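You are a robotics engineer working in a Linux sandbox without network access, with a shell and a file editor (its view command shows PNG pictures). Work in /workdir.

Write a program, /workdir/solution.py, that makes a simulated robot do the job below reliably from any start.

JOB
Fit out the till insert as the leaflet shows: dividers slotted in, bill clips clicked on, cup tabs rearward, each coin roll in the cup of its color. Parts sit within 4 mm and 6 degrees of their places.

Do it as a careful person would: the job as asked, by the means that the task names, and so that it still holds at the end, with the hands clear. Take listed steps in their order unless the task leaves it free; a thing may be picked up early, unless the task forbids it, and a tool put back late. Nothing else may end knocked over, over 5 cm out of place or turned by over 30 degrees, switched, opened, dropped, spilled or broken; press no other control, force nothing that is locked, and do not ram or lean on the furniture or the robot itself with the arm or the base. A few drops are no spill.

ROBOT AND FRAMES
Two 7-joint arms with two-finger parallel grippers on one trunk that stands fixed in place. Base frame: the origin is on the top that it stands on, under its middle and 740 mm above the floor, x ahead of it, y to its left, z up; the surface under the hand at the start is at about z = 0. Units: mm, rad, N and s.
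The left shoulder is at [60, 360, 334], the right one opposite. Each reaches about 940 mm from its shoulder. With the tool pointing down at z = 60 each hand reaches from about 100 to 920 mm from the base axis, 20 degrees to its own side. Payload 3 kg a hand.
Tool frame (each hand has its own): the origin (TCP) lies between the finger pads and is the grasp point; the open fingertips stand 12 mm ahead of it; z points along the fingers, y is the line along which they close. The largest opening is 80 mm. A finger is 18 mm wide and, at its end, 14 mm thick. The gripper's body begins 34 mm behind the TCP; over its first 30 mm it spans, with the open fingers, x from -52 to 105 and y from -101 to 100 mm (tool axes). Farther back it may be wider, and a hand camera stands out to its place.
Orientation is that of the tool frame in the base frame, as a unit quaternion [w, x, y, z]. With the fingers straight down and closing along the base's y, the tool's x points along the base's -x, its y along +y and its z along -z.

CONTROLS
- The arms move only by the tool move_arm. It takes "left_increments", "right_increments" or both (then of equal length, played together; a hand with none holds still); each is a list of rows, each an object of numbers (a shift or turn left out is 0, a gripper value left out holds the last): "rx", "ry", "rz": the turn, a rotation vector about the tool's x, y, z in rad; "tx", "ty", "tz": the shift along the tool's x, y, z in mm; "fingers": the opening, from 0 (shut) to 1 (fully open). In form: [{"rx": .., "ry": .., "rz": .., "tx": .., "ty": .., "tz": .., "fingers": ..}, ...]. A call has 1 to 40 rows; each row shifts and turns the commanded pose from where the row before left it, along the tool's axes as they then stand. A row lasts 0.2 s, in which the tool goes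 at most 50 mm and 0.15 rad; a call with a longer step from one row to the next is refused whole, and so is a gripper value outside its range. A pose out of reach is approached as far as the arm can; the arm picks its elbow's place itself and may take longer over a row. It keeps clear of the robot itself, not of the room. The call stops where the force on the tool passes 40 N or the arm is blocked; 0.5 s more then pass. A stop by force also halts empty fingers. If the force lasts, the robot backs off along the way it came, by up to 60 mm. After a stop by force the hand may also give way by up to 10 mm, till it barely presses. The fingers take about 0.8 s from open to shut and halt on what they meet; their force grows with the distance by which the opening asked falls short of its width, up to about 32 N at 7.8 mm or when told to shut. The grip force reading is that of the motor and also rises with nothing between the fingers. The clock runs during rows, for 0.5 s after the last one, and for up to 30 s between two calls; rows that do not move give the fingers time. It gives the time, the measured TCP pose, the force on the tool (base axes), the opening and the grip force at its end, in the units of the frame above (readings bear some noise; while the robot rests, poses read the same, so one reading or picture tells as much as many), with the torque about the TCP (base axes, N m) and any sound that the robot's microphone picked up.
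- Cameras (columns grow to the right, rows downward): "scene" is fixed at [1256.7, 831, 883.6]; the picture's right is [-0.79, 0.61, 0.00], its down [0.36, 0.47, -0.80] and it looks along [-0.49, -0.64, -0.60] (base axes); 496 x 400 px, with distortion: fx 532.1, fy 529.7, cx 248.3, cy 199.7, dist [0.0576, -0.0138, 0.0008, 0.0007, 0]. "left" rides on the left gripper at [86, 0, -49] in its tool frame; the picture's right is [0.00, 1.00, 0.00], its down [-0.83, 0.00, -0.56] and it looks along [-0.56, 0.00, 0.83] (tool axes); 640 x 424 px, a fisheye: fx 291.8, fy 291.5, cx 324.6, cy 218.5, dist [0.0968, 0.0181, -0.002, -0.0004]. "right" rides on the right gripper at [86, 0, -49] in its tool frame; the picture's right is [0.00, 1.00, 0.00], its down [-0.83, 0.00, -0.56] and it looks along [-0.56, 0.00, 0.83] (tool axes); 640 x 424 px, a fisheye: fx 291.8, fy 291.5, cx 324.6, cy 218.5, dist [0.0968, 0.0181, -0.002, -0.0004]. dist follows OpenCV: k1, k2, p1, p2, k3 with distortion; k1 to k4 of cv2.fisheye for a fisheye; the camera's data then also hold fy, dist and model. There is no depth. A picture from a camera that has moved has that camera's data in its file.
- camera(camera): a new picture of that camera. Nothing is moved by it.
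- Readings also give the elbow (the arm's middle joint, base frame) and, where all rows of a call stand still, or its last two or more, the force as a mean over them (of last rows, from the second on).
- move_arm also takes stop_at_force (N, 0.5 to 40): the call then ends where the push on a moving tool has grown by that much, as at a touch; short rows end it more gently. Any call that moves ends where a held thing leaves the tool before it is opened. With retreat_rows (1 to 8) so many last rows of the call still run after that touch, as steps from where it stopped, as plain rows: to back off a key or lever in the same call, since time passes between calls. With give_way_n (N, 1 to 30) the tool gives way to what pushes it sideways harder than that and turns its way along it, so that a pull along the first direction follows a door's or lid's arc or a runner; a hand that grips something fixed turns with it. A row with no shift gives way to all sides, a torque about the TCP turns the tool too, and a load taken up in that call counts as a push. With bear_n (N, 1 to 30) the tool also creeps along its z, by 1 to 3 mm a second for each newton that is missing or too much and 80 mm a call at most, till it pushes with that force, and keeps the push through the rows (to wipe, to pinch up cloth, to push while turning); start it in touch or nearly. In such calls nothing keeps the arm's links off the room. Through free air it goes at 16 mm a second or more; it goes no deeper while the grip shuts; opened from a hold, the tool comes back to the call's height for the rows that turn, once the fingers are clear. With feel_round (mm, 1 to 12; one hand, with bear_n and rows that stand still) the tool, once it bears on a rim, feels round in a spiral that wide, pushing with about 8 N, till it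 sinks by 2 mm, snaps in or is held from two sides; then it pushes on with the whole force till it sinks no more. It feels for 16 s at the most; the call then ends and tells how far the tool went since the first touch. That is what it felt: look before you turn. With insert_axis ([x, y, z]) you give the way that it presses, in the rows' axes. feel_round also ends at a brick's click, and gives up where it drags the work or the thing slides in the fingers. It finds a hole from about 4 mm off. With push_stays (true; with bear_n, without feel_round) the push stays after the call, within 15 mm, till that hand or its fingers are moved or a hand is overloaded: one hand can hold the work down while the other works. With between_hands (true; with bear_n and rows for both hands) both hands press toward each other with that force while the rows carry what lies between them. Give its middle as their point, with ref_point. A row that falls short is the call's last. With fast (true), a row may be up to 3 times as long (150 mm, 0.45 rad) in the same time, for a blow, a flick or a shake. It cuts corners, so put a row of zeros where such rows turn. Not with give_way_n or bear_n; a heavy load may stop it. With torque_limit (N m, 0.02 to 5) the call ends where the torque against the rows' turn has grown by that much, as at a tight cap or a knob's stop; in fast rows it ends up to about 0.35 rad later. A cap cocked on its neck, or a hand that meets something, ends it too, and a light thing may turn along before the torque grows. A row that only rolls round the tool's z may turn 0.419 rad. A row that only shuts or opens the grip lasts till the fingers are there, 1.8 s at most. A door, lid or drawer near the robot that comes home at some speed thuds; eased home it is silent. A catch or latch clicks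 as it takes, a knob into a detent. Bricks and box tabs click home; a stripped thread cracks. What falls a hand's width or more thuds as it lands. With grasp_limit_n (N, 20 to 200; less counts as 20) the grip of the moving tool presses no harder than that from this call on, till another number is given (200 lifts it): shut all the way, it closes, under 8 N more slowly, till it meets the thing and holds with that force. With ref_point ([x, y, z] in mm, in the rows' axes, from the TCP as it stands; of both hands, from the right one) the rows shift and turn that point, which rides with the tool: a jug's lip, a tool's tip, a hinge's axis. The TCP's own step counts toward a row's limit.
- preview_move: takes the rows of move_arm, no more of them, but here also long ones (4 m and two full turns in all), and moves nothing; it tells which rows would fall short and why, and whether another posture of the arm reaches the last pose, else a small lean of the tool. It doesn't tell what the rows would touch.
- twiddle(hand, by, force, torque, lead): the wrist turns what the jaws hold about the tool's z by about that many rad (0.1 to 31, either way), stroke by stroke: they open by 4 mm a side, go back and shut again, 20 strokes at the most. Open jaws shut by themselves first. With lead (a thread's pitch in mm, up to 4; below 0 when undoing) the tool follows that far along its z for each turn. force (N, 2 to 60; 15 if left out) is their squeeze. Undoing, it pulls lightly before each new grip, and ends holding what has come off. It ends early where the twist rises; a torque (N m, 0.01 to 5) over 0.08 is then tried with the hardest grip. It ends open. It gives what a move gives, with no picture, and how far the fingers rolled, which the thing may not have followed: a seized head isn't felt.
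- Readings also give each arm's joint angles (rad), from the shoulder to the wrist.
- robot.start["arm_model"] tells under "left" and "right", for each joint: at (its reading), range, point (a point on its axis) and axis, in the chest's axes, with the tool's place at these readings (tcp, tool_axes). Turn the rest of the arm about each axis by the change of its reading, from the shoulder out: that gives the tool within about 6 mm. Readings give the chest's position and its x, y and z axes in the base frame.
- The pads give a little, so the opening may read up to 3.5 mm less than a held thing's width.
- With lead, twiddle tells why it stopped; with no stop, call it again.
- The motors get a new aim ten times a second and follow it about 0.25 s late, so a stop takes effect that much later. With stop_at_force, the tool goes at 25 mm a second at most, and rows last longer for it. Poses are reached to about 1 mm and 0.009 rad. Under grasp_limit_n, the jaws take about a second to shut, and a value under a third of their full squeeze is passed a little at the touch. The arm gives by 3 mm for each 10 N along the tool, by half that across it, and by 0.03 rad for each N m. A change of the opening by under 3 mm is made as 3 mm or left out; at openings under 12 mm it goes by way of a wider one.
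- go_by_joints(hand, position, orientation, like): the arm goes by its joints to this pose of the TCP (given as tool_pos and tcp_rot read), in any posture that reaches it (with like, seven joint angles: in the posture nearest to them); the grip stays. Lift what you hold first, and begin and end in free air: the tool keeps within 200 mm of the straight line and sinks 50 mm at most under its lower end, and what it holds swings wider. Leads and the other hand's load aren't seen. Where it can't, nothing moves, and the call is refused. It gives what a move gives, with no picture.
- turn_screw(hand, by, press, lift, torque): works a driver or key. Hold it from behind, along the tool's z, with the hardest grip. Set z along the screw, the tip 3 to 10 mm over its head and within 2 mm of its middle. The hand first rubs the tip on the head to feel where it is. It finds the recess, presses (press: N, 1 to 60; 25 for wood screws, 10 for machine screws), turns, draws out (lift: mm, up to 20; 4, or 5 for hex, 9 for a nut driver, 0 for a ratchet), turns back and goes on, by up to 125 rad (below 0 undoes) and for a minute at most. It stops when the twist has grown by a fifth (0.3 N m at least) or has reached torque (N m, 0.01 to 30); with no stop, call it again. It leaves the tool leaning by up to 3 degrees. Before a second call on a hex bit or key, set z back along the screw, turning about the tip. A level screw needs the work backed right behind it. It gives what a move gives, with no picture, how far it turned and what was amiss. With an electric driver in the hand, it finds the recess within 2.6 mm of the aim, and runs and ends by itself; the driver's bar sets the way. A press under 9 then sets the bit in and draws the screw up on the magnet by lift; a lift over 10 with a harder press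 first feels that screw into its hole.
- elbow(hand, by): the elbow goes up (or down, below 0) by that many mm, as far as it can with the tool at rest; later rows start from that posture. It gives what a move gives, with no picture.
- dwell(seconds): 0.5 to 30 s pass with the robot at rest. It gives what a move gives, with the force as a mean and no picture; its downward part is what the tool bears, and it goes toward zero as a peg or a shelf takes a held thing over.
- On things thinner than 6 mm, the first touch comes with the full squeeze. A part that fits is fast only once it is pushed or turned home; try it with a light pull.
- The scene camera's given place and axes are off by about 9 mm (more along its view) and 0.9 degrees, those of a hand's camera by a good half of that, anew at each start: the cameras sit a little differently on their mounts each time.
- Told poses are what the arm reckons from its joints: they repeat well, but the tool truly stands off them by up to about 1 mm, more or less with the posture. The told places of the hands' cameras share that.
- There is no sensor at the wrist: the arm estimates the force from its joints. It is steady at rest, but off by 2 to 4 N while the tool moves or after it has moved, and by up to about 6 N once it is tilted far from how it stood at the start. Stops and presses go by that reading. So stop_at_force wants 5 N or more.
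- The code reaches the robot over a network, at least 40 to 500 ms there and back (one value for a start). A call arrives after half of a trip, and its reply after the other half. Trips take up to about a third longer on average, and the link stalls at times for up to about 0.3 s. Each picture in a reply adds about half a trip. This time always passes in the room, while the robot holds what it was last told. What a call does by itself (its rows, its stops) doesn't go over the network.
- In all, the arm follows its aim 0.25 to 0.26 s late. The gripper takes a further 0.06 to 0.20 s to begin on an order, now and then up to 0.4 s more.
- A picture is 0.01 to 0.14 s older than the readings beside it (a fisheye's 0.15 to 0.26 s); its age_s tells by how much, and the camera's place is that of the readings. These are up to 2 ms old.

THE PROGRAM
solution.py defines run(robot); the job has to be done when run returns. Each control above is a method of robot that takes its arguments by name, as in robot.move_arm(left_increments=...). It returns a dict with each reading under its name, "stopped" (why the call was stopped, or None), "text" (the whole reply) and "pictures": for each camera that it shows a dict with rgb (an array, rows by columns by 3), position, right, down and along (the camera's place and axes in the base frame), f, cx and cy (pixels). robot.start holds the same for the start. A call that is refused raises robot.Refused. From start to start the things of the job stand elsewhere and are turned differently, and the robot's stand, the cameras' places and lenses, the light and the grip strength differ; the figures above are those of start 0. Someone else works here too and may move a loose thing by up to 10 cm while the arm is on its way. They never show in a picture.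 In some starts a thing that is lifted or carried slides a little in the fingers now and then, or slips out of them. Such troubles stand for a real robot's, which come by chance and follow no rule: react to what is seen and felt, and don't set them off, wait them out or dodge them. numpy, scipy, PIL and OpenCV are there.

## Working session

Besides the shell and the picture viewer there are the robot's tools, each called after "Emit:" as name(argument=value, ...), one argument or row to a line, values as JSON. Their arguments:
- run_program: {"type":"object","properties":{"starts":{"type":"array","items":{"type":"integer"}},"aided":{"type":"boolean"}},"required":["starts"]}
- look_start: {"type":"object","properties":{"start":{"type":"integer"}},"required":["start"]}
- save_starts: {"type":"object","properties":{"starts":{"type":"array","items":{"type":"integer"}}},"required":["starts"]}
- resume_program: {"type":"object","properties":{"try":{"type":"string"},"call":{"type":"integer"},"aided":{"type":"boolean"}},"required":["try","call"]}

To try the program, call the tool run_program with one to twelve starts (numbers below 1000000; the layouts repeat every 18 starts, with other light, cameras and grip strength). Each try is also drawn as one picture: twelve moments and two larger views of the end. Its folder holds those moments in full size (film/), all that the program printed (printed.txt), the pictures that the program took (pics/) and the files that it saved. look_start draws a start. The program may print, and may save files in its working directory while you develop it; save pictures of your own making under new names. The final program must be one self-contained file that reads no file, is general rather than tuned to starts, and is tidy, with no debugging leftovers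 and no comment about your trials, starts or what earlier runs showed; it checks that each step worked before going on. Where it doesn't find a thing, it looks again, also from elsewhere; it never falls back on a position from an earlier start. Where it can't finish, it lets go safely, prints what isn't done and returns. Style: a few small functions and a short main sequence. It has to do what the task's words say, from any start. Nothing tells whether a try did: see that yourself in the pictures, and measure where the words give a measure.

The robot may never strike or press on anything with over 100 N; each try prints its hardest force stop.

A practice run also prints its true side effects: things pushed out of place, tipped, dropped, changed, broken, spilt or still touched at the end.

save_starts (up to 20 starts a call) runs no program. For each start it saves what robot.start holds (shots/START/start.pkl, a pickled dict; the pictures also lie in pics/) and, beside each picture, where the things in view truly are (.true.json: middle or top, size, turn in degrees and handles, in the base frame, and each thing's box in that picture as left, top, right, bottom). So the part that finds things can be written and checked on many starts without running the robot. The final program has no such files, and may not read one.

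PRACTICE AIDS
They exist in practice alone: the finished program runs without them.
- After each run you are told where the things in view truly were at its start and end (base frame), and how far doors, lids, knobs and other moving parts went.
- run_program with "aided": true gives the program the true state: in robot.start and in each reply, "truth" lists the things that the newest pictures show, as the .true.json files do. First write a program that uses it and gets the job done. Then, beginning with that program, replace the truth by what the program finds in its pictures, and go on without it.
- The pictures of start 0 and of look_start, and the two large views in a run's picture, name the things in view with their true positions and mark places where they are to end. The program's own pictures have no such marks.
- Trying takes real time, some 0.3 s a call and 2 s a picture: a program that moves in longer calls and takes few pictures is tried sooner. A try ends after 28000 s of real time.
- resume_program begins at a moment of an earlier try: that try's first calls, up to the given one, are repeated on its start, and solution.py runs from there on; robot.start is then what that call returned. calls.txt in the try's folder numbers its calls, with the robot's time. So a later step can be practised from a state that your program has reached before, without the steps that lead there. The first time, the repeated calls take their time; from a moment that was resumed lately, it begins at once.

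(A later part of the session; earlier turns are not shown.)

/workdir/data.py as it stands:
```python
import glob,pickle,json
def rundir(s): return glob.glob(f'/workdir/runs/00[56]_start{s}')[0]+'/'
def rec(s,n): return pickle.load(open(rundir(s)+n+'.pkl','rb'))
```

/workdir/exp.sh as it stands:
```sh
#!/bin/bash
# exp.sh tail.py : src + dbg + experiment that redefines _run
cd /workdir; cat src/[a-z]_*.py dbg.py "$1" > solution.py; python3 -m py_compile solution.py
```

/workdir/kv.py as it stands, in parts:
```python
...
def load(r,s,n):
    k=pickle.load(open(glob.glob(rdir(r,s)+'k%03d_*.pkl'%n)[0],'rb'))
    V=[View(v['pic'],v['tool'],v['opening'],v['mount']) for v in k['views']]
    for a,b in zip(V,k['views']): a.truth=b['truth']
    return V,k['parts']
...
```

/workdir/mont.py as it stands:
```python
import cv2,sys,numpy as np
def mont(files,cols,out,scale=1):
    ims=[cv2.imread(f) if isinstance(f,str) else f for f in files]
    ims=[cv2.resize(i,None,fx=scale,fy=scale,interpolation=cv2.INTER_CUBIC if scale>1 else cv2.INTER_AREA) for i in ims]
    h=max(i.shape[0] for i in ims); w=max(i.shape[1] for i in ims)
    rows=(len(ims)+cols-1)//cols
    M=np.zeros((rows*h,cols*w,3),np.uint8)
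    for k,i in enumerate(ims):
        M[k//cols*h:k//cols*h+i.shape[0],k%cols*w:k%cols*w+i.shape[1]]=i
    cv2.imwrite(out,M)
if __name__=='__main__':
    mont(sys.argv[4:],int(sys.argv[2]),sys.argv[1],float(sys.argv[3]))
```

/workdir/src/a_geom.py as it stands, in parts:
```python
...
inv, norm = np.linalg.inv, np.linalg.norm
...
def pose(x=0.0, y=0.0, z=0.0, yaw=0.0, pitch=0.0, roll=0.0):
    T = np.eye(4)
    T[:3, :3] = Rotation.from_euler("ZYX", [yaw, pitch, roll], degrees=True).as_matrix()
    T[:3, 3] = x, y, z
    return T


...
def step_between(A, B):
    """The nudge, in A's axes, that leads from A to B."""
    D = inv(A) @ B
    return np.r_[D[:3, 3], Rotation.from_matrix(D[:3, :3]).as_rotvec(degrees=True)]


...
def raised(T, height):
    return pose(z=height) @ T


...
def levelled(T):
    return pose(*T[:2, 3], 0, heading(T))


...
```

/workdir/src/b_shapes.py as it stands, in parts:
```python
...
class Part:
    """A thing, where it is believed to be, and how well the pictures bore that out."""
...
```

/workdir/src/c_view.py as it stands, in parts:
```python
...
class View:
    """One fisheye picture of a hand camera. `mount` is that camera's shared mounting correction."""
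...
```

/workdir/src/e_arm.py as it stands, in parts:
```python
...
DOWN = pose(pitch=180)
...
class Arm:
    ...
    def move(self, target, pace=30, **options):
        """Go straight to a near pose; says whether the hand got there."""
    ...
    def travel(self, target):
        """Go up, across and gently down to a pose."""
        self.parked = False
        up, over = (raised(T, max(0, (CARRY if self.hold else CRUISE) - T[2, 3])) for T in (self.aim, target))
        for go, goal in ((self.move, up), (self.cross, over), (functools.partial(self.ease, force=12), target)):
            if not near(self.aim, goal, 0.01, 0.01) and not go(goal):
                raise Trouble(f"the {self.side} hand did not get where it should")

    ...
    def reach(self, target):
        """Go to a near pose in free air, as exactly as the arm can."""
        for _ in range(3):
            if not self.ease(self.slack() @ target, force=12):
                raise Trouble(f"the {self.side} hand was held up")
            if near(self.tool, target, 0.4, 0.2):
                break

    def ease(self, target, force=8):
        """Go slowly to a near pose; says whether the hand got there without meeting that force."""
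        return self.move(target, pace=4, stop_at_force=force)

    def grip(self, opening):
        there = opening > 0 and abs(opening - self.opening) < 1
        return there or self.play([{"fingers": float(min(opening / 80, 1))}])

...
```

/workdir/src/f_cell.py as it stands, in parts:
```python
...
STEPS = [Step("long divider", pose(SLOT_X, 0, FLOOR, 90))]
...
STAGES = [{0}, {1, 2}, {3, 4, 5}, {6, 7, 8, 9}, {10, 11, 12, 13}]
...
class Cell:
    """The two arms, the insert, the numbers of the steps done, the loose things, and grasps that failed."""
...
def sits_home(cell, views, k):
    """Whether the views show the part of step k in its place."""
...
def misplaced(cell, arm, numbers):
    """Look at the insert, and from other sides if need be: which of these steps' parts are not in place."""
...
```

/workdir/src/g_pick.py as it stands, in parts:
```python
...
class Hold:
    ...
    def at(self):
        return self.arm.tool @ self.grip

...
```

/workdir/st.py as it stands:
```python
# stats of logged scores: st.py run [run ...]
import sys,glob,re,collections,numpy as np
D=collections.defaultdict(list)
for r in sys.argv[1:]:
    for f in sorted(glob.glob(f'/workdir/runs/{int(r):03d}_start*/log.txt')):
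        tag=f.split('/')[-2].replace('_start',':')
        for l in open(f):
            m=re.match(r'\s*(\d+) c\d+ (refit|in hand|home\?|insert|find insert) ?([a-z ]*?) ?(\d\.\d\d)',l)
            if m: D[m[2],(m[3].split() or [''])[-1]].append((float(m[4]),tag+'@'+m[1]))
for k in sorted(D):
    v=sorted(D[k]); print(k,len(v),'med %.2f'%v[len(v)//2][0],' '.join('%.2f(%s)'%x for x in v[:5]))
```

View /workdir/v/a.png

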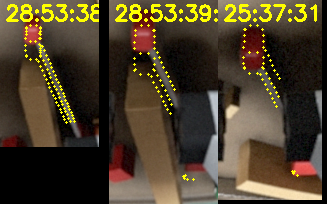

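```bash
cd /workdir && grep -h -B2 "not where it was" runs/0[12]*/log.txt | grep "refit .* \[" | awk '{printf "%s %s %s; ", $4,$5,$6}'; cat > t_abs.py <<'EOF'
from dev import *
from multiprocessing import Pool
def log(*a): L.append(a)
def keep(*a): pass
L=[]
class C(Cell):
    def __init__(s): pass
def job(d):
    fs=sorted(glob.glob(d+'/k*.pkl')); c=C(); c.done=set(); out=[]; I=None
    for f in fs:
        tag=f[:-4].split('_')[-1]
        if tag not in('home','insert'): continue
        k=pickle.load(open(f,'rb')); n,at=k['parts'][0]
        if tag=='insert': I=at; continue
        j=min((j for j,s in enumerate(STEPS) if s.name==n),key=lambda j:norm((I@STEPS[j].seat)[:3,3]-at[:3,3]))
        if j in c.done: continue
        c.done.add(j); c.insert=Part('insert',levelled(I)); V=[View(v['pic'],v['tool'],v['opening'],v['mount']) for v in k['views']]
        stage=next((s-c.done for s in STAGES if s-c.done),set())
        for m in sorted(stage)[:2]:
            ok=sits_home(c,V,m); out.append((STEPS[m].name.split()[-1],L[-1][2],ok))
    return out
if __name__=='__main__':
    cv2.setNumThreads(1); R=collections.defaultdict(list)
    D=[d for r in sys.argv[1:] for d in sorted(glob.glob('/workdir/runs/%03d_start*'%int(r)))]
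    with Pool(2) as P:
        for o in P.imap(job,D):
            for k,s,ok in o: R[k].append((round(float(s),2),bool(ok)))
    for k,v in R.items(): print(k,len(v),'passed',sum(o for _,o in v),sorted(v)[-7:])
EOF
python3 t_abs.py 23 25 28; python3 st.py 24 25 28 | grep home
```

```text
orange cup 0.05; orange cup 0.12; grey cup 0.11; blue cup 0.05; clip 0.35 [0.1; orange cup 0.11; blue cup 0.07; orange roll 0.12; grey roll 0.28; grey roll 0.31; grey roll 0.26; orange roll 0.11; clip 0.31 [-0.0; orange roll 0.10; ('home?', 'clip') 142 med 0.72 0.48(025:48@442) 0.53(024:45@411) 0.55(024:46@386) 0.56(028:56@399) 0.57(028:49@366)
('home?', 'cup') 182 med 0.75 0.58(025:36@882) 0.60(025:36@882) 0.60(025:36@882) 0.62(028:57@1286) 0.63(028:55@1128)
('home?', 'divider') 147 med 0.70 0.53(028:55@210) 0.55(028:57@1286) 0.55(028:57@1286) 0.56(024:36@194) 0.58(024:37@218)
('home?', 'roll') 173 med 0.61 0.38(024:39@1237) 0.38(028:52@978) 0.41(024:39@1113) 0.45(025:49@1251) 0.45(028:55@1128)multiprocessing.pool.RemoteTraceback: 
"""
Traceback (most recent call last):
  File "/workdir/t_abs.py", line 20, in job
    ok=sits_home(c,V,m); out.append((STEPS[m].name.split()[-1],L[-1][2],ok))
  File "/workdir/src/f_cell.py", line 112, in sits_home
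    log("home?", name, found.score, off); keep("home", views, [found])
    ^^^
NameError: name 'log' is not defined
"""

The above exception was the direct cause of the following exception:

Traceback (most recent call last):
  File "/workdir/t_abs.py", line 26, in <module>
    for o in P.imap(job,D):
             ~~~~~~^^^^^^^
NameError: name 'log' is not defined
```

```bash
cd /workdir && sed -i 's/^L=\[\]$/L=[]; import dev; dev.log=log; dev.keep=keep/' t_abs.py && time python3 t_abs.py 23 25 28
```

```text
divider 66 passed 0 [(0.16, False), (0.16, False), (0.16, False), (0.17, False), (0.17, False), (0.17, False), (0.2, False)]
clip 110 passed 0 [(0.03, False), (0.03, False), (0.03, False), (0.03, False), (0.03, False), (0.03, False), (0.03, False)]
cup 154 passed 1 [(0.37, False), (0.37, False), (0.38, False), (0.38, False), (0.39, False), (0.4, False), (0.41, False)]
roll 153 passed 0 [(0.1, False), (0.11, False), (0.11, False), (0.11, False), (0.12, False), (0.12, False), (0.17, False)]
real	0m34.266s
user	1m3.683s
sys	0m1.934s
```

```bash
cd /workdir && grep -m2 calibrated runs/028_start49/log.txt | cut -c1-170; cat > x2.py <<'EOF'


def _run(robot):
    cell = Cell(robot); arm = cell.right; cell.left.parked = True
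    import pickle
    arm.mount[:] = pickle.load(open("/workdir/runs/028_start49/k101_survey.pkl", "rb"))["views"][0]["mount"]
    cell.insert = Part("insert", pose(524.5, -50, 0)); cell.done = set(range(13))
    def pos():
        T = robot.camera(camera="right")["truth"]
        print([(t["name"][:10], t["centre"]) for t in T if t["name"] in ("dollar roll", "dollar cup", "till insert")])
    misplaced(cell, arm, {13}); pos()
    for k, shift, force in ((13, 5, 4), (13, -4, 6), (13, 4, 8)):
        seat = cell.insert.at @ STEPS[k].seat
        top = seat @ pose(5, 0, 13.5 + 12) @ DOWN
        arm.grip(10); arm.travel(raised(top, 30)); arm.reach(raised(top, 4))
        print(arm.ease(raised(arm.aim, -10), force=5), step_between(top, arm.tool))
        print(arm.move(pose(shift) @ arm.aim, pace=0.7, bear_n=force), step_between(top, arm.tool))
        arm.move(raised(arm.aim, 60)); pos()
EOF
./exp.sh x2.py
```

```text
  27 c19 calibrated left [7.7 8.0 7.6 7.5 7.6] [2.6 -5.7 -2.7 0.6 -0.2 -0.1] <522.8 -49.3 0.1 | -0.3 0.0 -0.0>
  50 c35 calibrated right [7.7 7.3 7.3 7.3 7.1] [-0.4 -4.0 2.9 0.1 0.3 -0.1] <524.7 -50.3 0.1 | 0.2 0.0 0.0>
```

Emit:
resume_program(
  try="028_start49",
  call=656,
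  aided=true,
)

```text
start 49: the program ran to its end; ended at 1113 s after 37 calls; force stops 1, the hardest at 40 N; side effects: none; picture: runs/029_start49/film.png
truly, at the start (base frame, mm): till insert middle [524.0, -50.0, 22.0], turned 90.0 degrees; long divider middle [411.0, 228.0, 22.0], turned 91.0 degrees; short divider middle [571.0, 120.0, 22.0], turned -179.0 degrees; short divider middle [570.0, 160.0, 22.0], turned -179.0 degrees; nickel cup middle [610.0, -333.0, 31.0], turned -17.0 degrees; nickel roll middle [521.0, -216.0, 15.0], turned -88.0 degrees; dime cup middle [595.0, -425.0, 31.0], turned 89.0 degrees; dime roll middle [486.0, 330.0, 13.0], turned 91.0 degrees; quarter cup middle [465.0, -425.0, 31.0], turned 92.0 degrees; quarter roll middle [487.0, 270.0, 16.0], turned 91.0 degrees; dollar cup middle [465.0, -337.0, 31.0], turned 95.0 degrees; dollar roll middle [699.0, -249.0, 14.0], turned 178.0 degrees; bill clip middle [649.0, 207.0, 14.0], turned -102.0 degrees; bill clip middle [603.0, 276.0, 27.0], turned 91.0 degrees; bill clip middle [601.0, 334.0, 27.0], turned 91.0 degrees; divider tray middle [528.0, 231.0, 17.0], turned 91.0 degrees
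truly, at the end (base frame, mm): till insert middle [525.0, -50.0, 22.0], turned 90.0 degrees; long divider middle [567.0, -50.0, 22.0], turned 90.0 degrees; short divider middle [484.0, -12.0, 22.0], turned -180.0 degrees; short divider middle [484.0, -89.0, 22.0], turned 0.0 degrees; nickel cup middle [620.0, -137.0, 31.0], turned 91.0 degrees; nickel roll middle [620.0, -137.0, 19.0], turned -90.0 degrees; dime cup middle [621.0, -78.0, 31.0], turned 91.0 degrees; dime roll middle [619.0, -78.0, 17.0], turned -89.0 degrees; quarter cup middle [620.0, -20.0, 31.0], turned 91.0 degrees; quarter roll middle [618.0, -21.0, 20.0], turned 90.0 degrees; dollar cup middle [620.0, 37.0, 31.0], turned 91.0 degrees; dollar roll middle [621.0, 37.0, 22.0], turned -89.0 degrees; bill clip middle [438.0, 27.0, 29.0], turned 90.0 degrees; bill clip middle [439.0, -127.0, 29.0], turned 91.0 degrees; bill clip middle [439.0, -50.0, 29.0], turned 91.0 degrees; divider tray middle [528.0, 233.0, 17.0], turned 91.0 degrees
[('till inser', [525.0, -50.0, 22.0]), ('dollar cup', [619.0, 36.0, 31.0]), ('dollar rol', [615.0, 36.0, 22.0])]
False [-0.51 -0.51  0.4  -0.23  0.34  0.19]
True [-4.61 -0.45  1.   -0.23  0.46  0.08]
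[('till inser', [525.0, -50.0, 22.0]), ('dollar cup', [620.0, 36.0, 31.0]), ('dollar rol', [618.0, 36.0, 22.0])]
False [-0.72 -0.01  0.6   0.11  0.    0.08]
True [ 2.19 -0.79  1.2   0.   -0.23  0.19]
[('till inser', [525.0, -50.0, 22.0]), ('dollar cup', [619.0, 36.0, 31.0]), ('dollar rol', [616.0, 37.0, 22.0])]
False [-0.22  0.49  0.6   0.11  0.    0.08]
True [-4.02  0.76  1.    0.12 -0.11  0.08]
[('till inser', [525.0, -50.0, 22.0]), ('dollar cup', [620.0, 37.0, 31.0]), ('dollar rol', [621.0, 37.0, 22.0])]
VERDICT divider x3 0.7mm 0deg; cup x4 1.4mm 1deg; roll x4 2.0mm 1deg; clip x3 1.1mm 1deg;
```

```bash
cd /workdir && ls && wc -l src/*.py && cat build.sh && cat dbg.py
```

```text
__pycache__
ba.py
base.py
bev.py
build.sh
cam.py
data.py
dbg.py
det2.txt
dev.py
e1.py
e2.py
e3.py
e4.py
ed.py
err.py
err2.py
exp.sh
fitlib.py
fixL4.npy
fixL4b.npy
fixR4.npy
fv.py
kv.py
kv2.py
lg.sh
m_ins.py
m_ins2.py
m_parts.py
mont.py
mounts.pkl
p1.py
p2.py
p3.py
p4.py
pfit.py
pics
runs
shots
show.py
solution.py
src
st.py
start0
sumdet.py
t_abs.py
t_cal.py
t_col.py
t_det.py
t_ins.py
t_m.py
t_plan.py
t_prof.py
t_v.py
v
x1.py
x2.py
z1.py
z2.py
zoom.py
   74 src/a_geom.py
  201 src/b_shapes.py
  190 src/c_view.py
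  113 src/d_find.py
  128 src/e_arm.py
  130 src/f_cell.py
  201 src/g_pick.py
  166 src/h_seat.py
 1203 total
#!/bin/bash
cd /workdir; cat src/[a-z]_*.py "$@" > solution.py; python3 -m py_compile solution.py && wc -l solution.py


# ---- dev only
import pickle
np.set_printoptions(suppress=True, precision=2, linewidth=200)
_LOG = open("log.txt", "w"); _N = [0]; _T = [0.0]; _TRUTH = {}; _CALLS = [0]
def _fmt(a):
    if isinstance(a, np.ndarray) and a.shape == (4, 4):
        return "<%.1f %.1f %.1f | %.1f %.1f %.1f>" % (*a[:3, 3], *Rotation.from_matrix(a[:3, :3]).as_euler("ZYX", degrees=True))
    if isinstance(a, np.ndarray): return "[" + " ".join("%.1f" % x for x in a.ravel()) + "]"
    if isinstance(a, (float, np.floating)): return "%.2f" % a
    if isinstance(a, tuple): return "(" + " ".join(map(_fmt, a)) + ")"
    return str(a).replace("\n", " / ")
def log(*a):
    print("%4.0f c%d" % (_T[0], _CALLS[0]), *map(_fmt, a), file=_LOG, flush=True)
def keep(tag, views, parts):
    _N[0] += 1
    pickle.dump({"views": [dict(pic=v.picture, tool=v.tool, opening=v.opening, mount=v.mount.copy(), truth=v.truth) for v in views],
                 "parts": [(p.name, p.at) for p in parts]}, open("k%03d_%s.pkl" % (_N[0], tag), "wb"))
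    log("   kept", _N[0], tag)
_vi = View.__init__
def _init(self, picture, tool, opening, mount, *more):
    _vi(self, picture, tool, opening, mount, *more); self.tool, self.picture, self.opening, self.truth = tool, dict(picture), opening, _TRUTH.get("last")
View.__init__ = _init
class _Spy:
    def __init__(self, robot): self._r = robot; self.start = robot.start; self.Refused = robot.Refused
    def __getattr__(self, name):
        f = getattr(self._r, name)
        def call(**k):
            r = f(**k); _T[0] = r.get("time", _T[0]); _CALLS[0] += 1
            text = r.get("text", "")
            odd = [l for l in text.split("\n") if not l.startswith(("left_", "right_", "time", "chest", "left joints", "right joints")) and l.strip()]
            if name != "camera" and (odd or r.get("stopped")): log("      ..", name, r.get("stopped"), " / ".join(odd)[:300])
            if r.get("truth") and name == "camera":
                _TRUTH["before"] = _TRUTH.get("last", []); _TRUTH["last"] = r["truth"]
                for t in r["truth"]:
                    seen = _TRUTH.setdefault(t["name"], [])
                    if not any(norm(np.subtract(t["centre"], o["centre"])) < 1.5 and abs(t["yaw"] - o["yaw"]) < 1.5 for o in seen):
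                        seen.append(t); log("      truth", t["name"], t["centre"], t["yaw"], t["tilt"])
            return r
        return call
_run = run
def run(robot):
    spy = _Spy(robot); _run(spy)
    if "last" not in _TRUTH: return
    T = spy.camera(camera="scene")["truth"]; T += [t for t in _TRUTH["before"] if t["name"] not in [u["name"] for u in T]]
    ins = [t for t in T if t["name"] == "till insert"][0]; I = pose(*ins["centre"][:2], 0, ins["yaw"] - 90)
    C = {"nickel": -87, "dime": -29, "quarter": 29, "dollar": 87}; worst = {}
    for t in T:
        w = t["name"].split(); p = place(inv(I), t["centre"]); dy = (t["yaw"] - ins["yaw"] + 180) % 360 - 180
        if w[-1] in ("tray", "insert"): continue
        S = {"long": [(41.7, 0, 22)], "short": [(-41, y, 22) for y in SLOT_YS], "bill": [(-86, y, 29) for y in STUD_YS]}.get(w[0]) or [(95, C[w[0]], 31 if w[1] == "cup" else 20)]
        if w[0] == "short": dy -= 90
        if w[0] == "short" or w[1] == "roll": dy = (dy + 90) % 180 - 90
        d = min(norm((p - s) * (1, 1, 0.3 if w[1] == "roll" else 1)) for s in S); k = w[-1]
        worst[k] = np.maximum(worst.get(k, (0, 0, 0))[:2], (d, max(abs(dy), 0 if k == "roll" else t["tilt"]))).tolist() + [worst.get(k, (0, 0, 0))[2] + 1]
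    print("VERDICT", " ".join("%s x%d %.1fmm %.0fdeg;" % (k, v[2], v[0], v[1]) for k, v in worst.items()))
```

```bash
cd /workdir && cat src/a_geom.py src/b_shapes.py src/c_view.py
```

```text
"""Fit out the till insert: long divider, short dividers, bill clips, coin cups, coin rolls.

Parts are found by matching their known shapes to the hand cameras' pictures. Poses are 4x4
matrices in the base frame; lengths are in mm and angles in degrees unless said otherwise.
"""
import collections
import contextlib
import functools
import itertools

import cv2
import numpy as np
from scipy import fft
from scipy.spatial.transform import Rotation

inv, norm = np.linalg.inv, np.linalg.norm


class Trouble(Exception):
    """A step did not work."""


# ---------------------------------------------------------------- poses

def pose(x=0.0, y=0.0, z=0.0, yaw=0.0, pitch=0.0, roll=0.0):
    T = np.eye(4)
    T[:3, :3] = Rotation.from_euler("ZYX", [yaw, pitch, roll], degrees=True).as_matrix()
    T[:3, 3] = x, y, z
    return T


def nudge(step):
    """The pose made of a shift (mm) and a rotation vector (degrees)."""
    T = pose(*step[:3])
    T[:3, :3] = Rotation.from_rotvec(step[3:], degrees=True).as_matrix()
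    return T


def step_between(A, B):
    """The nudge, in A's axes, that leads from A to B."""
    D = inv(A) @ B
    return np.r_[D[:3, 3], Rotation.from_matrix(D[:3, :3]).as_rotvec(degrees=True)]


def apart(A, B):
    """Distance and angle between two poses."""
    step = step_between(A, B)
    return norm(step[:3]), norm(step[3:])


def near(A, B, distance, angle):
    return bool(np.all(np.less(apart(A, B), (distance, angle))))


def place(T, points):
    return np.asarray(points, float) @ T[:3, :3].T + T[:3, 3]


def raised(T, height):
    return pose(z=height) @ T


def heading(T):
    return np.degrees(np.arctan2(T[1, 0], T[0, 0]))


def levelled(T):
    return pose(*T[:2, 3], 0, heading(T))


def unit(v):
    return v / (norm(v, axis=-1, keepdims=True) + 1e-12)


# ---------------------------------------------------------------- shapes

TRAY_FLOOR = 4.0


def box(x0, x1, y0, y1, z0, z1, frame=np.eye(4)):
    """A solid block, as the pose of its middle and its half sizes."""
    low, high = np.array([x0, y0, z0], float), np.array([x1, y1, z1], float)
    return frame @ pose(*(low + high) / 2), abs(high - low) / 2


def box_lines(block, bottom=True):
    T, half = block
    corners = [np.array(c) for c in itertools.product((-1, 1), repeat=3)]
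    return [place(T, [a * half, b * half]) for a, b in itertools.combinations(corners, 2)
            if (a != b).sum() == 1 and (bottom or a[2] + b[2] >= 0)]


def rectangle(x0, x1, y0, y1, z):
    ring = [(x0, y0, z), (x1, y0, z), (x1, y1, z), (x0, y1, z)]
    return [np.array([ring[i - 1], ring[i]], float) for i in range(4)]


def dots(lines, spacing):
    """Points along the lines, and the direction of the line at each."""
    points, ways = [], []
    for a, b in lines:
        count = max(1, round((norm(b - a) - 2) / spacing))
        points += [a + (b - a) * (i + 0.75) / (count + 0.5) for i in range(count)]
        ways += [unit(b - a)] * count
    return np.array(points), np.array(ways)


def hidden(points, eye, blocks):
    """Which points have one of the blocks between them and the eye."""
    covered = np.zeros(len(points), bool)
    for T, half in blocks:
        start, way = T[:3, :3].T @ (points - T[:3, 3]).T, T[:3, :3].T @ (eye - points).T + 1e-9
        a, b = (0.2 - half[:, None] - start) / way, (half[:, None] - 0.2 - start) / way
        enter, leave = np.minimum(a, b).max(0), np.maximum(a, b).min(0)
        covered |= (leave > np.maximum(enter, 0)) & (enter < 1)
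    return covered


def gap(points, blocks):
    """The least distance from any of the points to any of the blocks; below 0 inside one."""
    least = np.inf
    for T, half in blocks:
        out = abs((points - T[:3, 3]) @ T[:3, :3]) - half
        least = min(least, (norm(np.maximum(out, 0), axis=1) + np.minimum(out.max(1), 0)).min())
    return least


def lattice(xs, ys, zs):
    return np.stack(np.meshgrid(xs, ys, zs, indexing="ij"), -1).reshape(-1, 3).astype(float)


def corners_of(blocks):
    return np.concatenate([place(T, lattice(*np.outer(half, (-1, 1)))) for T, half in blocks])


class Shape:
    """A part made of blocks, with the lines that show on it and the points where it has a known colour."""
    cue = "light"

    def __init__(self, blocks, lines, spacing, paint, rests):
        self.blocks, self.paint, self.rests, self.corners = blocks, paint, rests, corners_of(blocks)
        self.points, self.ways = dots(lines, spacing)
        self.size = norm(self.points[:, :2], axis=1).max()

    def outline(self, eye):
        seen = ~hidden(self.points, eye, self.blocks)
        return self.points[seen], self.ways[seen]


class RollShape:
    """A coin roll along x, with a paper band near each end and a coin showing there.

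    Being round, it is outlined by tint, not by shade.
    """
    cue, size = "tint", 33

    def __init__(self, colour):
        self.radius = r = DIAMETERS[colour] / 2
        self.blocks, self.rests = [box(-33, 33, -r, r, -r, r)], [pose(z=TRAY_FLOOR + r)]
        self.corners = corners_of(self.blocks)
        self.paint = [(colour, lattice((-16, -8, 0, 8, 16), (-0.6 * r, 0.6 * r), [0.5 * r]))]
        self.paint += [("tan", lattice((-26, 26), (-0.3 * r, 0, 0.3 * r), [r]))]

    def outline(self, eye):
        r, facing = self.radius + 0.4, np.arctan2(eye[2], eye[1])
        reach = np.arccos(min(r / norm(eye[1:]), 1))
        sides = [np.array([[x, r * np.cos(a), r * np.sin(a)] for x in (-22, 22)])
                 for a in (facing - reach, facing + reach)]
        turn = facing + reach * np.linspace(-0.75, 0.75, 7)
        rings = [np.c_[np.full(7, x), r * np.cos(turn), r * np.sin(turn)] for x in (-29.3, -22.3, 22.3, 29.3)]
        if abs(eye[0]) > 33 + 0.3 * norm(eye[1:]):
            turn = np.linspace(0, 2 * np.pi, 17)
            rings.append(np.c_[np.full(17, np.sign(eye[0]) * 32.8), 0.665 * r * np.cos(turn), 0.665 * r * np.sin(turn)])
        return dots(sides + [ring[i:i + 2] for ring in rings for i in range(len(ring) - 1)], 2.5)


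# Insert: origin on the table under its middle, x toward the cups.
WALL_TOP, FLOOR, INSIDE = 36.0, 5.0, 116.0
LEDGE_X, SLOT_X, CUP_X, STUD_X, FRONT_X = -123.7, 44.2, 95.0, -133.5, 138.5
SLOT_YS, STUD_YS = (-38.67, 38.67), (-77.33, 0.0, 77.33)
CUP_YS = {"blue": -87.0, "green": -29.0, "orange": 29.0, "grey": 87.0}
DIAMETERS = {"blue": 22.0, "green": 19.0, "orange": 25.0, "grey": 27.0}
# Clip: origin in the middle of its head, x toward its foot; the strip slopes down.
STRIP, FOOT = pose(9, 0, 0, pitch=20.1), pose(98.4, 0, -33.8)


def insert_shape():
    walls = [box(-143.6, LEDGE_X, -121, 121, 0, WALL_TOP), box(FRONT_X, 143.6, -121, 121, 0, WALL_TOP)]
    walls += [box(-143.6, 143.6, s * INSIDE, s * 121, 0, WALL_TOP) for s in (-1, 1)]
    studs = [box(STUD_X - 2.85, STUD_X + 2.85, y - 2.85, y + 2.85, WALL_TOP, 42.7) for y in STUD_YS]
    lines = rectangle(-143.6, 143.6, -121, 121, WALL_TOP) + 2 * sum((box_lines(stud, False) for stud in studs), [])
    for z in (FLOOR, WALL_TOP):
        lines += rectangle(LEDGE_X, FRONT_X, -INSIDE, INSIDE, z)
    for y in CUP_YS.values():
        lines += rectangle(CUP_X - 12.1, CUP_X + 12.1, y - 16.1, y + 16.1, FLOOR + 0.7)
    for s, t in itertools.product((-1, 1), repeat=2):
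        lines += rectangle(SLOT_X + t * 3, SLOT_X + t * 6, s * INSIDE, s * (INSIDE - 5.8), 36.6)
        lines += rectangle(LEDGE_X, LEDGE_X + 5.8, s * SLOT_YS[1] + t * 3, s * SLOT_YS[1] + t * 6, 36.6)
    patch = lattice((-6, 0, 6), (-9, 0, 9), [FLOOR])
    return Shape(walls + studs, lines, 6, [(c, patch + (CUP_X, y, 0)) for c, y in CUP_YS.items()], [pose()])


def divider_shape(length, rib_places=()):
    """Along x, origin under its middle; the ribs are on its +y face."""
    plate = box(-length / 2, length / 2, -2, 2, 0, 36)
    ribs = [box(x + s * 2.5, x + s * 5.6, 2, 7, 0, 33) for x in rib_places for s in (-1, 1)]
    ends = [line for line in box_lines(plate, False) if line[0, 0] == line[1, 0]]
    lines = box_lines(plate, False) + 2 * ends + sum((box_lines(rib, False) for rib in ribs), [])
    top, end = lattice(np.linspace(-0.48, 0.48, 24) * length, [0], [36]), lattice((5, 8, 11, 14), [0], [0])
    paint = [("bright", top), ("bright", top[:4]), ("bright", top[-4:])]
    paint += [("dim", s * end + (s * length / 2, 0, 36)) for s in (-1, 1)]
    return Shape([plate] + ribs, lines, 4, paint, [pose(z=TRAY_FLOOR)])


def clip_shape():
    head, foot = box(-8.8, 8.8, -9.9, 9.9, -7.8, 7.8), box(-5.9, 5.9, -8.7, 8.7, -3.9, 3.9, FOOT)
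    strip = box(0, 88.8, -7, 7, -1.5, 1.5, STRIP)
    along = [line for line in box_lines(strip) if norm(line[1] - line[0]) > 50]
    paint = [("red", lattice((-5, 4), (-6, 6), (-4, 4))), ("red", place(FOOT, lattice([1], (-5, -2, 2, 5), [0])))]
    rests = [pose(z=43), pose(z=13, pitch=-19), pose(z=14, roll=90), pose(z=14, roll=-90)]
    return Shape([head, foot, strip], 2 * box_lines(head) + box_lines(foot) + along, 3.5, paint, rests)


def cup_shape(colour):
    """Origin under its middle, tab at -x."""
    tab = box(-42, -37, -14.6, 14.6, 30, 54)
    walls = [box(-42, 42, s * 25, s * 28, 8, 30) for s in (-1, 1)]
    walls += [box(s * 39, s * 42, -28, 28, 8, 30) for s in (-1, 1)]
    lines = rectangle(-42, 42, -28, 28, 30) + rectangle(-39, 39, -25, 25, 30) + 2 * box_lines(tab, False)
    lines += [np.array([[-39, y, 15.2], [39, y, 15.2]]) for y in (-25, 25)]
    return Shape(walls + [tab], lines, 4, [(colour, lattice(range(-30, 31, 15), (-21, -14, 14, 21), [26]))], [pose(z=TRAY_FLOOR)])


def tray_shape():
    """The dividers' tray, with its rim, the rail for the clips and the pegs for dividers and rolls."""
    rail = box(21.5, 37.5, -35, 119.5, 4, 35)
    pegs = [box(-114 + s * 2.5, -114 + s * 7.5, y - 6, y + 6, 4, 19) for s in (-1, 1) for y in (-85, 85)]
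    pegs += [box(x - 6, x + 6, y + s * 2.5, y + s * 7.5, 4, 19) for s in (-1, 1) for x in (-19, 101) for y in (-112, -72)]
    pegs += [box(x - 5, x + 5, y - 2, y + 2, 4, 12) for x in (-66, -12) for y in (25, 55, 88, 112.4)]
    rim = [box(s * 145, s * 149, -138, 138, 0, 10) for s in (-1, 1)] + [box(-149, 149, s * 134, s * 138, 0, 10) for s in (-1, 1)]
    lines = rectangle(-149, 149, -138, 138, 10) + sum((box_lines(block, False) for block in [rail, rail] + pegs), [])
    return Shape([rail] + pegs + rim, lines, 6, [("brown", lattice(range(-135, 136, 45), range(-120, 121, 40), [4]))], [pose()])


SHAPES = {"insert": insert_shape(), "short divider": divider_shape(165),
          "long divider": divider_shape(231, SLOT_YS), "clip": clip_shape(), "tray": tray_shape()}
SHAPES.update({f"{colour} cup": cup_shape(colour) for colour in CUP_YS})
SHAPES.update({f"{colour} roll": RollShape(colour) for colour in CUP_YS})


class Part:
    """A thing, where it is believed to be, and how well the pictures bore that out."""

    def __init__(self, name, at, score=0.0):
        self.name, self.at, self.score = name, at, score
        self.kind, self.shape = name.split()[-1], SHAPES[name]
        if self.kind == "roll":
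            self.at = pose(*at[:3, 3], heading(at), -np.degrees(np.arcsin(at[2, 0])))

    def blocks(self):
        return [(self.at @ T, half) for T, half in self.shape.blocks]


def blocks_of(parts):
    return [block for part in parts for block in part.blocks()]


def hand_blocks(tool, opening):
    """The fingers and the gripper's body, as they stand in the way of a view."""
    half = opening / 2
    tips = [box(-10, 10, s * (half - 0.5), s * (half + 15), -9, 13, tool) for s in (-1, 1)]
    roots = [box(-12, 12, s * (half + 6), s * (half + 28), -40, -8, tool) for s in (-1, 1)]
    return tips + roots + [box(-25, 25, -102, 102, -100, -34, tool)]


# ---------------------------------------------------------------- pictures and fitting

# Colours as (log red/green, log blue/green).
VIVID = {"blue": (-0.5, 0.6), "green": (-0.78, -0.44), "orange": (0.6, -0.52), "red": (0.85, 0.0)}
PALE = {"grey": (-0.06, 0.1), "tan": (0.1, -0.22), "brown": (0.1, -0.1)}


def likeness(rgb, colour):
    """How much each pixel has that colour, from 0 to 1."""
    logs = np.log(cv2.GaussianBlur(np.float32(rgb), (0, 0), 0.6) + 8)
    tint, light = logs[..., ::2] - logs[..., 1:2], logs.min(2)
    if colour in ("bright", "dim"):
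        bright = np.clip((light - cv2.GaussianBlur(light, (0, 0), 6) - 0.08) / 0.25, 0, 1)
        return bright if colour == "bright" else 1 - bright
    if colour in PALE:
        return np.exp(-(norm(tint - np.float32(PALE[colour]), axis=-1) / 0.2) ** 2)
    u, w = VIVID[colour]
    along, aside = (tint @ np.float32(way) / (u * u + w * w) for way in ((u, w), (-w, u)))
    return np.clip((along - 0.3) / 0.3, 0, 1) * np.exp(-(aside / (0.4 * np.maximum(along, 0.1))) ** 2)


def shading(rgb, cue):
    """The picture in which edges are sought: its light, or its tint alone."""
    if cue == "light":
        return np.sqrt(np.float32(rgb) + 10)
    logs = np.log(cv2.GaussianBlur(np.float32(rgb), (0, 0), 0.8) + 12)
    return 14 * (logs - logs.mean(2, keepdims=True))


def edge_field(image):
    """Per pixel: the edge's strength split by direction (two layers), and its whole strength plus the grain's."""
    image = cv2.GaussianBlur(image, (0, 0), 0.7)
    gx, gy = (cv2.Sobel(image, -1, *d, scale=1 / 8) for d in ((1, 0), (0, 1)))
    xx, yy, xy = (gx * gx).sum(2), (gy * gy).sum(2), (gx * gy).sum(2)
    return np.dstack([xx - yy, 2 * xy, xx + yy + 0.03 + 3 * np.percentile(xx + yy, 40)])


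def lookup(image, pixels):
    pixels = pixels.astype(np.float32)
    return cv2.remap(image, pixels[..., 0], pixels[..., 1], cv2.INTER_LINEAR)


class View:
    """One fisheye picture of a hand camera. `mount` is that camera's shared mounting correction."""

    def __init__(self, picture, tool, opening, mount):
        axes = np.array([picture["right"], picture["down"], picture["along"]], float).T
        self.told = pose(*picture["position"])
        self.told[:3, :3] = Rotation.from_matrix(axes).as_matrix()
        self.focal = np.array([picture["f"], picture["fy"]])
        self.centre = np.array([picture["cx"], picture["cy"]])
        self.lens = np.r_[picture["dist"][::-1], 1]
        self.mount, self.screens = mount, hand_blocks(tool, opening)
        self.rgb = rgb = picture["rgb"]
        self.edges = functools.cache(lambda cue: edge_field(shading(rgb, cue)))
        self.likeness = functools.cache(lambda colour: likeness(rgb, colour))

    @property
    def frame(self):
        return self.told @ self.mount

    @property
    def eye(self):
        return self.frame[:3, 3]

    def pixels(self, points):
        q = place(inv(self.frame), points)
        off = np.hypot(q[..., 0], q[..., 1]) + 1e-9
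        angle = np.minimum(np.arctan2(off, q[..., 2]), 1.5)
        return q[..., :2] * (angle * np.polyval(self.lens, angle ** 2) / off)[..., None] * self.focal + self.centre

    def rays(self, pixels):
        flat = (np.asarray(pixels, float) - self.centre) / self.focal
        angle = off = norm(flat, axis=-1, keepdims=True) + 1e-9
        for _ in range(10):
            angle = off / np.polyval(self.lens, angle ** 2)
        return np.concatenate([flat * np.sin(angle) / off, np.cos(angle)], -1) @ self.frame[:3, :3].T

    def shows(self, points, blocks=()):
        pixels, size = self.pixels(points), np.array(self.rgb.shape[1::-1])
        inside = ((pixels > 4) & (pixels < size - 5)).all(1) & (norm(pixels - self.centre, axis=1) < 340)
        return inside & ~hidden(points, self.eye, self.screens + list(blocks))


class Trace:
    """The lines of a shape in one view, with the picture's edge strength sampled across each of them."""

    def __init__(self, view, shape, at, reach, blocks=()):
        points, ways = shape.outline(place(inv(at), view.eye))
        points, ways = place(at, points), ways @ at[:3, :3].T
        seen = view.shows(points, blocks)
        self.view, self.points, self.count = view, points[seen], seen.sum()
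        self.pixels = view.pixels(self.points)
        self.across = unit(view.pixels(self.points + ways[seen] / 2) - self.pixels)[:, ::-1] * [1, -1]
        self.offsets = np.arange(-reach - 1, reach + 1.01, 0.5)
        if self.count:
            along = self.across[:, None, ::-1] * [-1, 1]
            line = self.pixels[:, None] + self.across[:, None] * self.offsets[:, None]
            field = sum(lookup(view.edges(shape.cue), line + k * along) for k in (-1.2, 0, 1.2)) / 3
            nx, ny = self.across.T[:, :, None]
            self.power = field[..., 0] * (nx * nx - ny * ny) + field[..., 1] * 2 * nx * ny
            self.clear = np.maximum(self.power, 0) / (field[..., 2] + 1e-9)

    def slopes(self, frame):
        """Pixels across each line per mm and per degree of a nudge of the points in that frame."""
        moves = [frame @ nudge(0.1 * step) @ inv(frame) for step in np.eye(6)]
        shifts = [self.view.pixels(place(move, self.points)) - self.pixels for move in moves]
        return np.array([(shift * self.across).sum(1) for shift in shifts]).T / 0.1

    def peaks(self):
        """How clear an edge runs through each sampled place."""
        top = cv2.dilate(self.power, np.ones((1, 5), np.uint8))
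        return self.clear * (self.power >= top)

    def nearest(self, reach):
        """The offset of the likeliest edge at each point, and its clearness."""
        merit = (self.peaks() * np.exp(-0.8 * (self.offsets / reach) ** 2))[:, 1:-1]
        row, best = np.arange(self.count), merit.argmax(1) + 1
        a, b, c = (np.sqrt(np.maximum(self.power[row, best + k], 0)) for k in (-1, 0, 1))
        between = np.clip(0.25 * (a - c) / np.minimum(a - 2 * b + c, -1e-6), -0.5, 0.5)
        return self.offsets[best] + between, self.peaks()[row, best]


def traces(views, shape, at, reach, blocks=()):
    return [t for t in (Trace(view, shape, at, reach, blocks) for view in views) if t.count > 3]


def solve(slopes, offsets, clearness, reach, so_far, spread):
    """Robust least squares for a step that moves the lines onto the edges, held back by `spread`."""
    step, hold = np.zeros(len(spread)), 1 / (np.asarray(spread, float) + 1e-4) ** 2
    for scale in (reach, reach / 2, reach / 3, reach / 4):
        weight = 0.3 * clearness / (1 + ((offsets - slopes @ step) / max(scale, 0.5)) ** 2) ** 2
        step = np.linalg.solve(slopes.T * weight @ slopes + np.diag(hold),
                               slopes.T * weight @ offsets - hold * so_far)
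    return step


def best_guess(found, frame, spread):
    """Of many trial nudges within the spread, the one that lays most lines on edges."""
    trials = np.random.default_rng(0).uniform(-1.5, 1.5, (3000, 6)) * spread
    trials *= np.linspace(0, 1, len(trials))[:, None] ** 0.25
    merit = np.zeros(len(trials))
    for trace in found:
        peaks = cv2.GaussianBlur(trace.peaks(), (0, 0), 2.5, sigmaY=0.01)
        columns = np.float32(2 * trace.slopes(frame)) @ np.float32(trials.T) - np.float32(2 * trace.offsets[0])
        rows = np.float32(np.arange(trace.count))[:, None] + 0 * columns
        merit += cv2.remap(np.float32(peaks), columns, rows, cv2.INTER_NEAREST, borderMode=cv2.BORDER_REPLICATE).sum(0)
    return trials[merit.argmax()]


def agreement(views, shape, at, blocks=()):
    """How well the pictures bear the shape out at this pose, from 0 to 1."""
    found = traces(views, shape, at, 2, blocks)
    hits = [(t.peaks() * np.exp(-0.5 * (t.offsets / 1.2) ** 2)).max(1) for t in found]
    return float(np.concatenate(hits + [np.zeros(5)]).mean())


def fit(views, shape, at, spread, axes=None, blocks=(), search=True):
    """Fit a pose to the pictures. `spread` is how far it may be off along and about `axes` (mm, degrees)."""
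    frame = pose(*at[:3, 3]) if axes is None else axes
    spread, total = np.asarray(spread, float), np.zeros(6)

    def moved():
        return frame @ nudge(total) @ inv(frame) @ at

    for share in (1, 0.35) if search else ():
        total += best_guess(traces(views, shape, moved(), 30 * share, blocks), frame @ nudge(total), spread * share)
    for reach in (4, 3, 2, 2):
        found = traces(views, shape, moved(), reach, blocks)
        if found:
            offsets, clearness = np.concatenate([t.nearest(reach) for t in found], 1)
            slopes = np.concatenate([t.slopes(frame @ nudge(total)) for t in found])
            total += solve(slopes, offsets, clearness, reach, total, spread)
    return moved(), agreement(views, shape, moved(), blocks)


def calibrate(views, insert):
    """Find a hand camera's mounting error, and the insert's pose with it, from several views of the insert."""
    mount, spread = views[0].mount, [20, 20, 0.3, 0, 0, 5, 8, 8, 8, 1, 1, 1]
    at, so_far = insert.at, np.zeros(12)
    for reach in (16, 16, 12, 12, 8, 8, 5, 4, 3, 2, 2, 2):
        found = traces(views, insert.shape, at, reach)
        offsets, clearness = np.concatenate([t.nearest(reach) for t in found], 1)
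        slopes = np.concatenate([np.c_[t.slopes(at), -t.slopes(t.view.frame)] for t in found])
        step = solve(slopes, offsets, clearness, reach, so_far, spread)
        at, mount[:] = at @ nudge(step[:6]), mount @ nudge(step[6:])
        so_far += step
    return at
```

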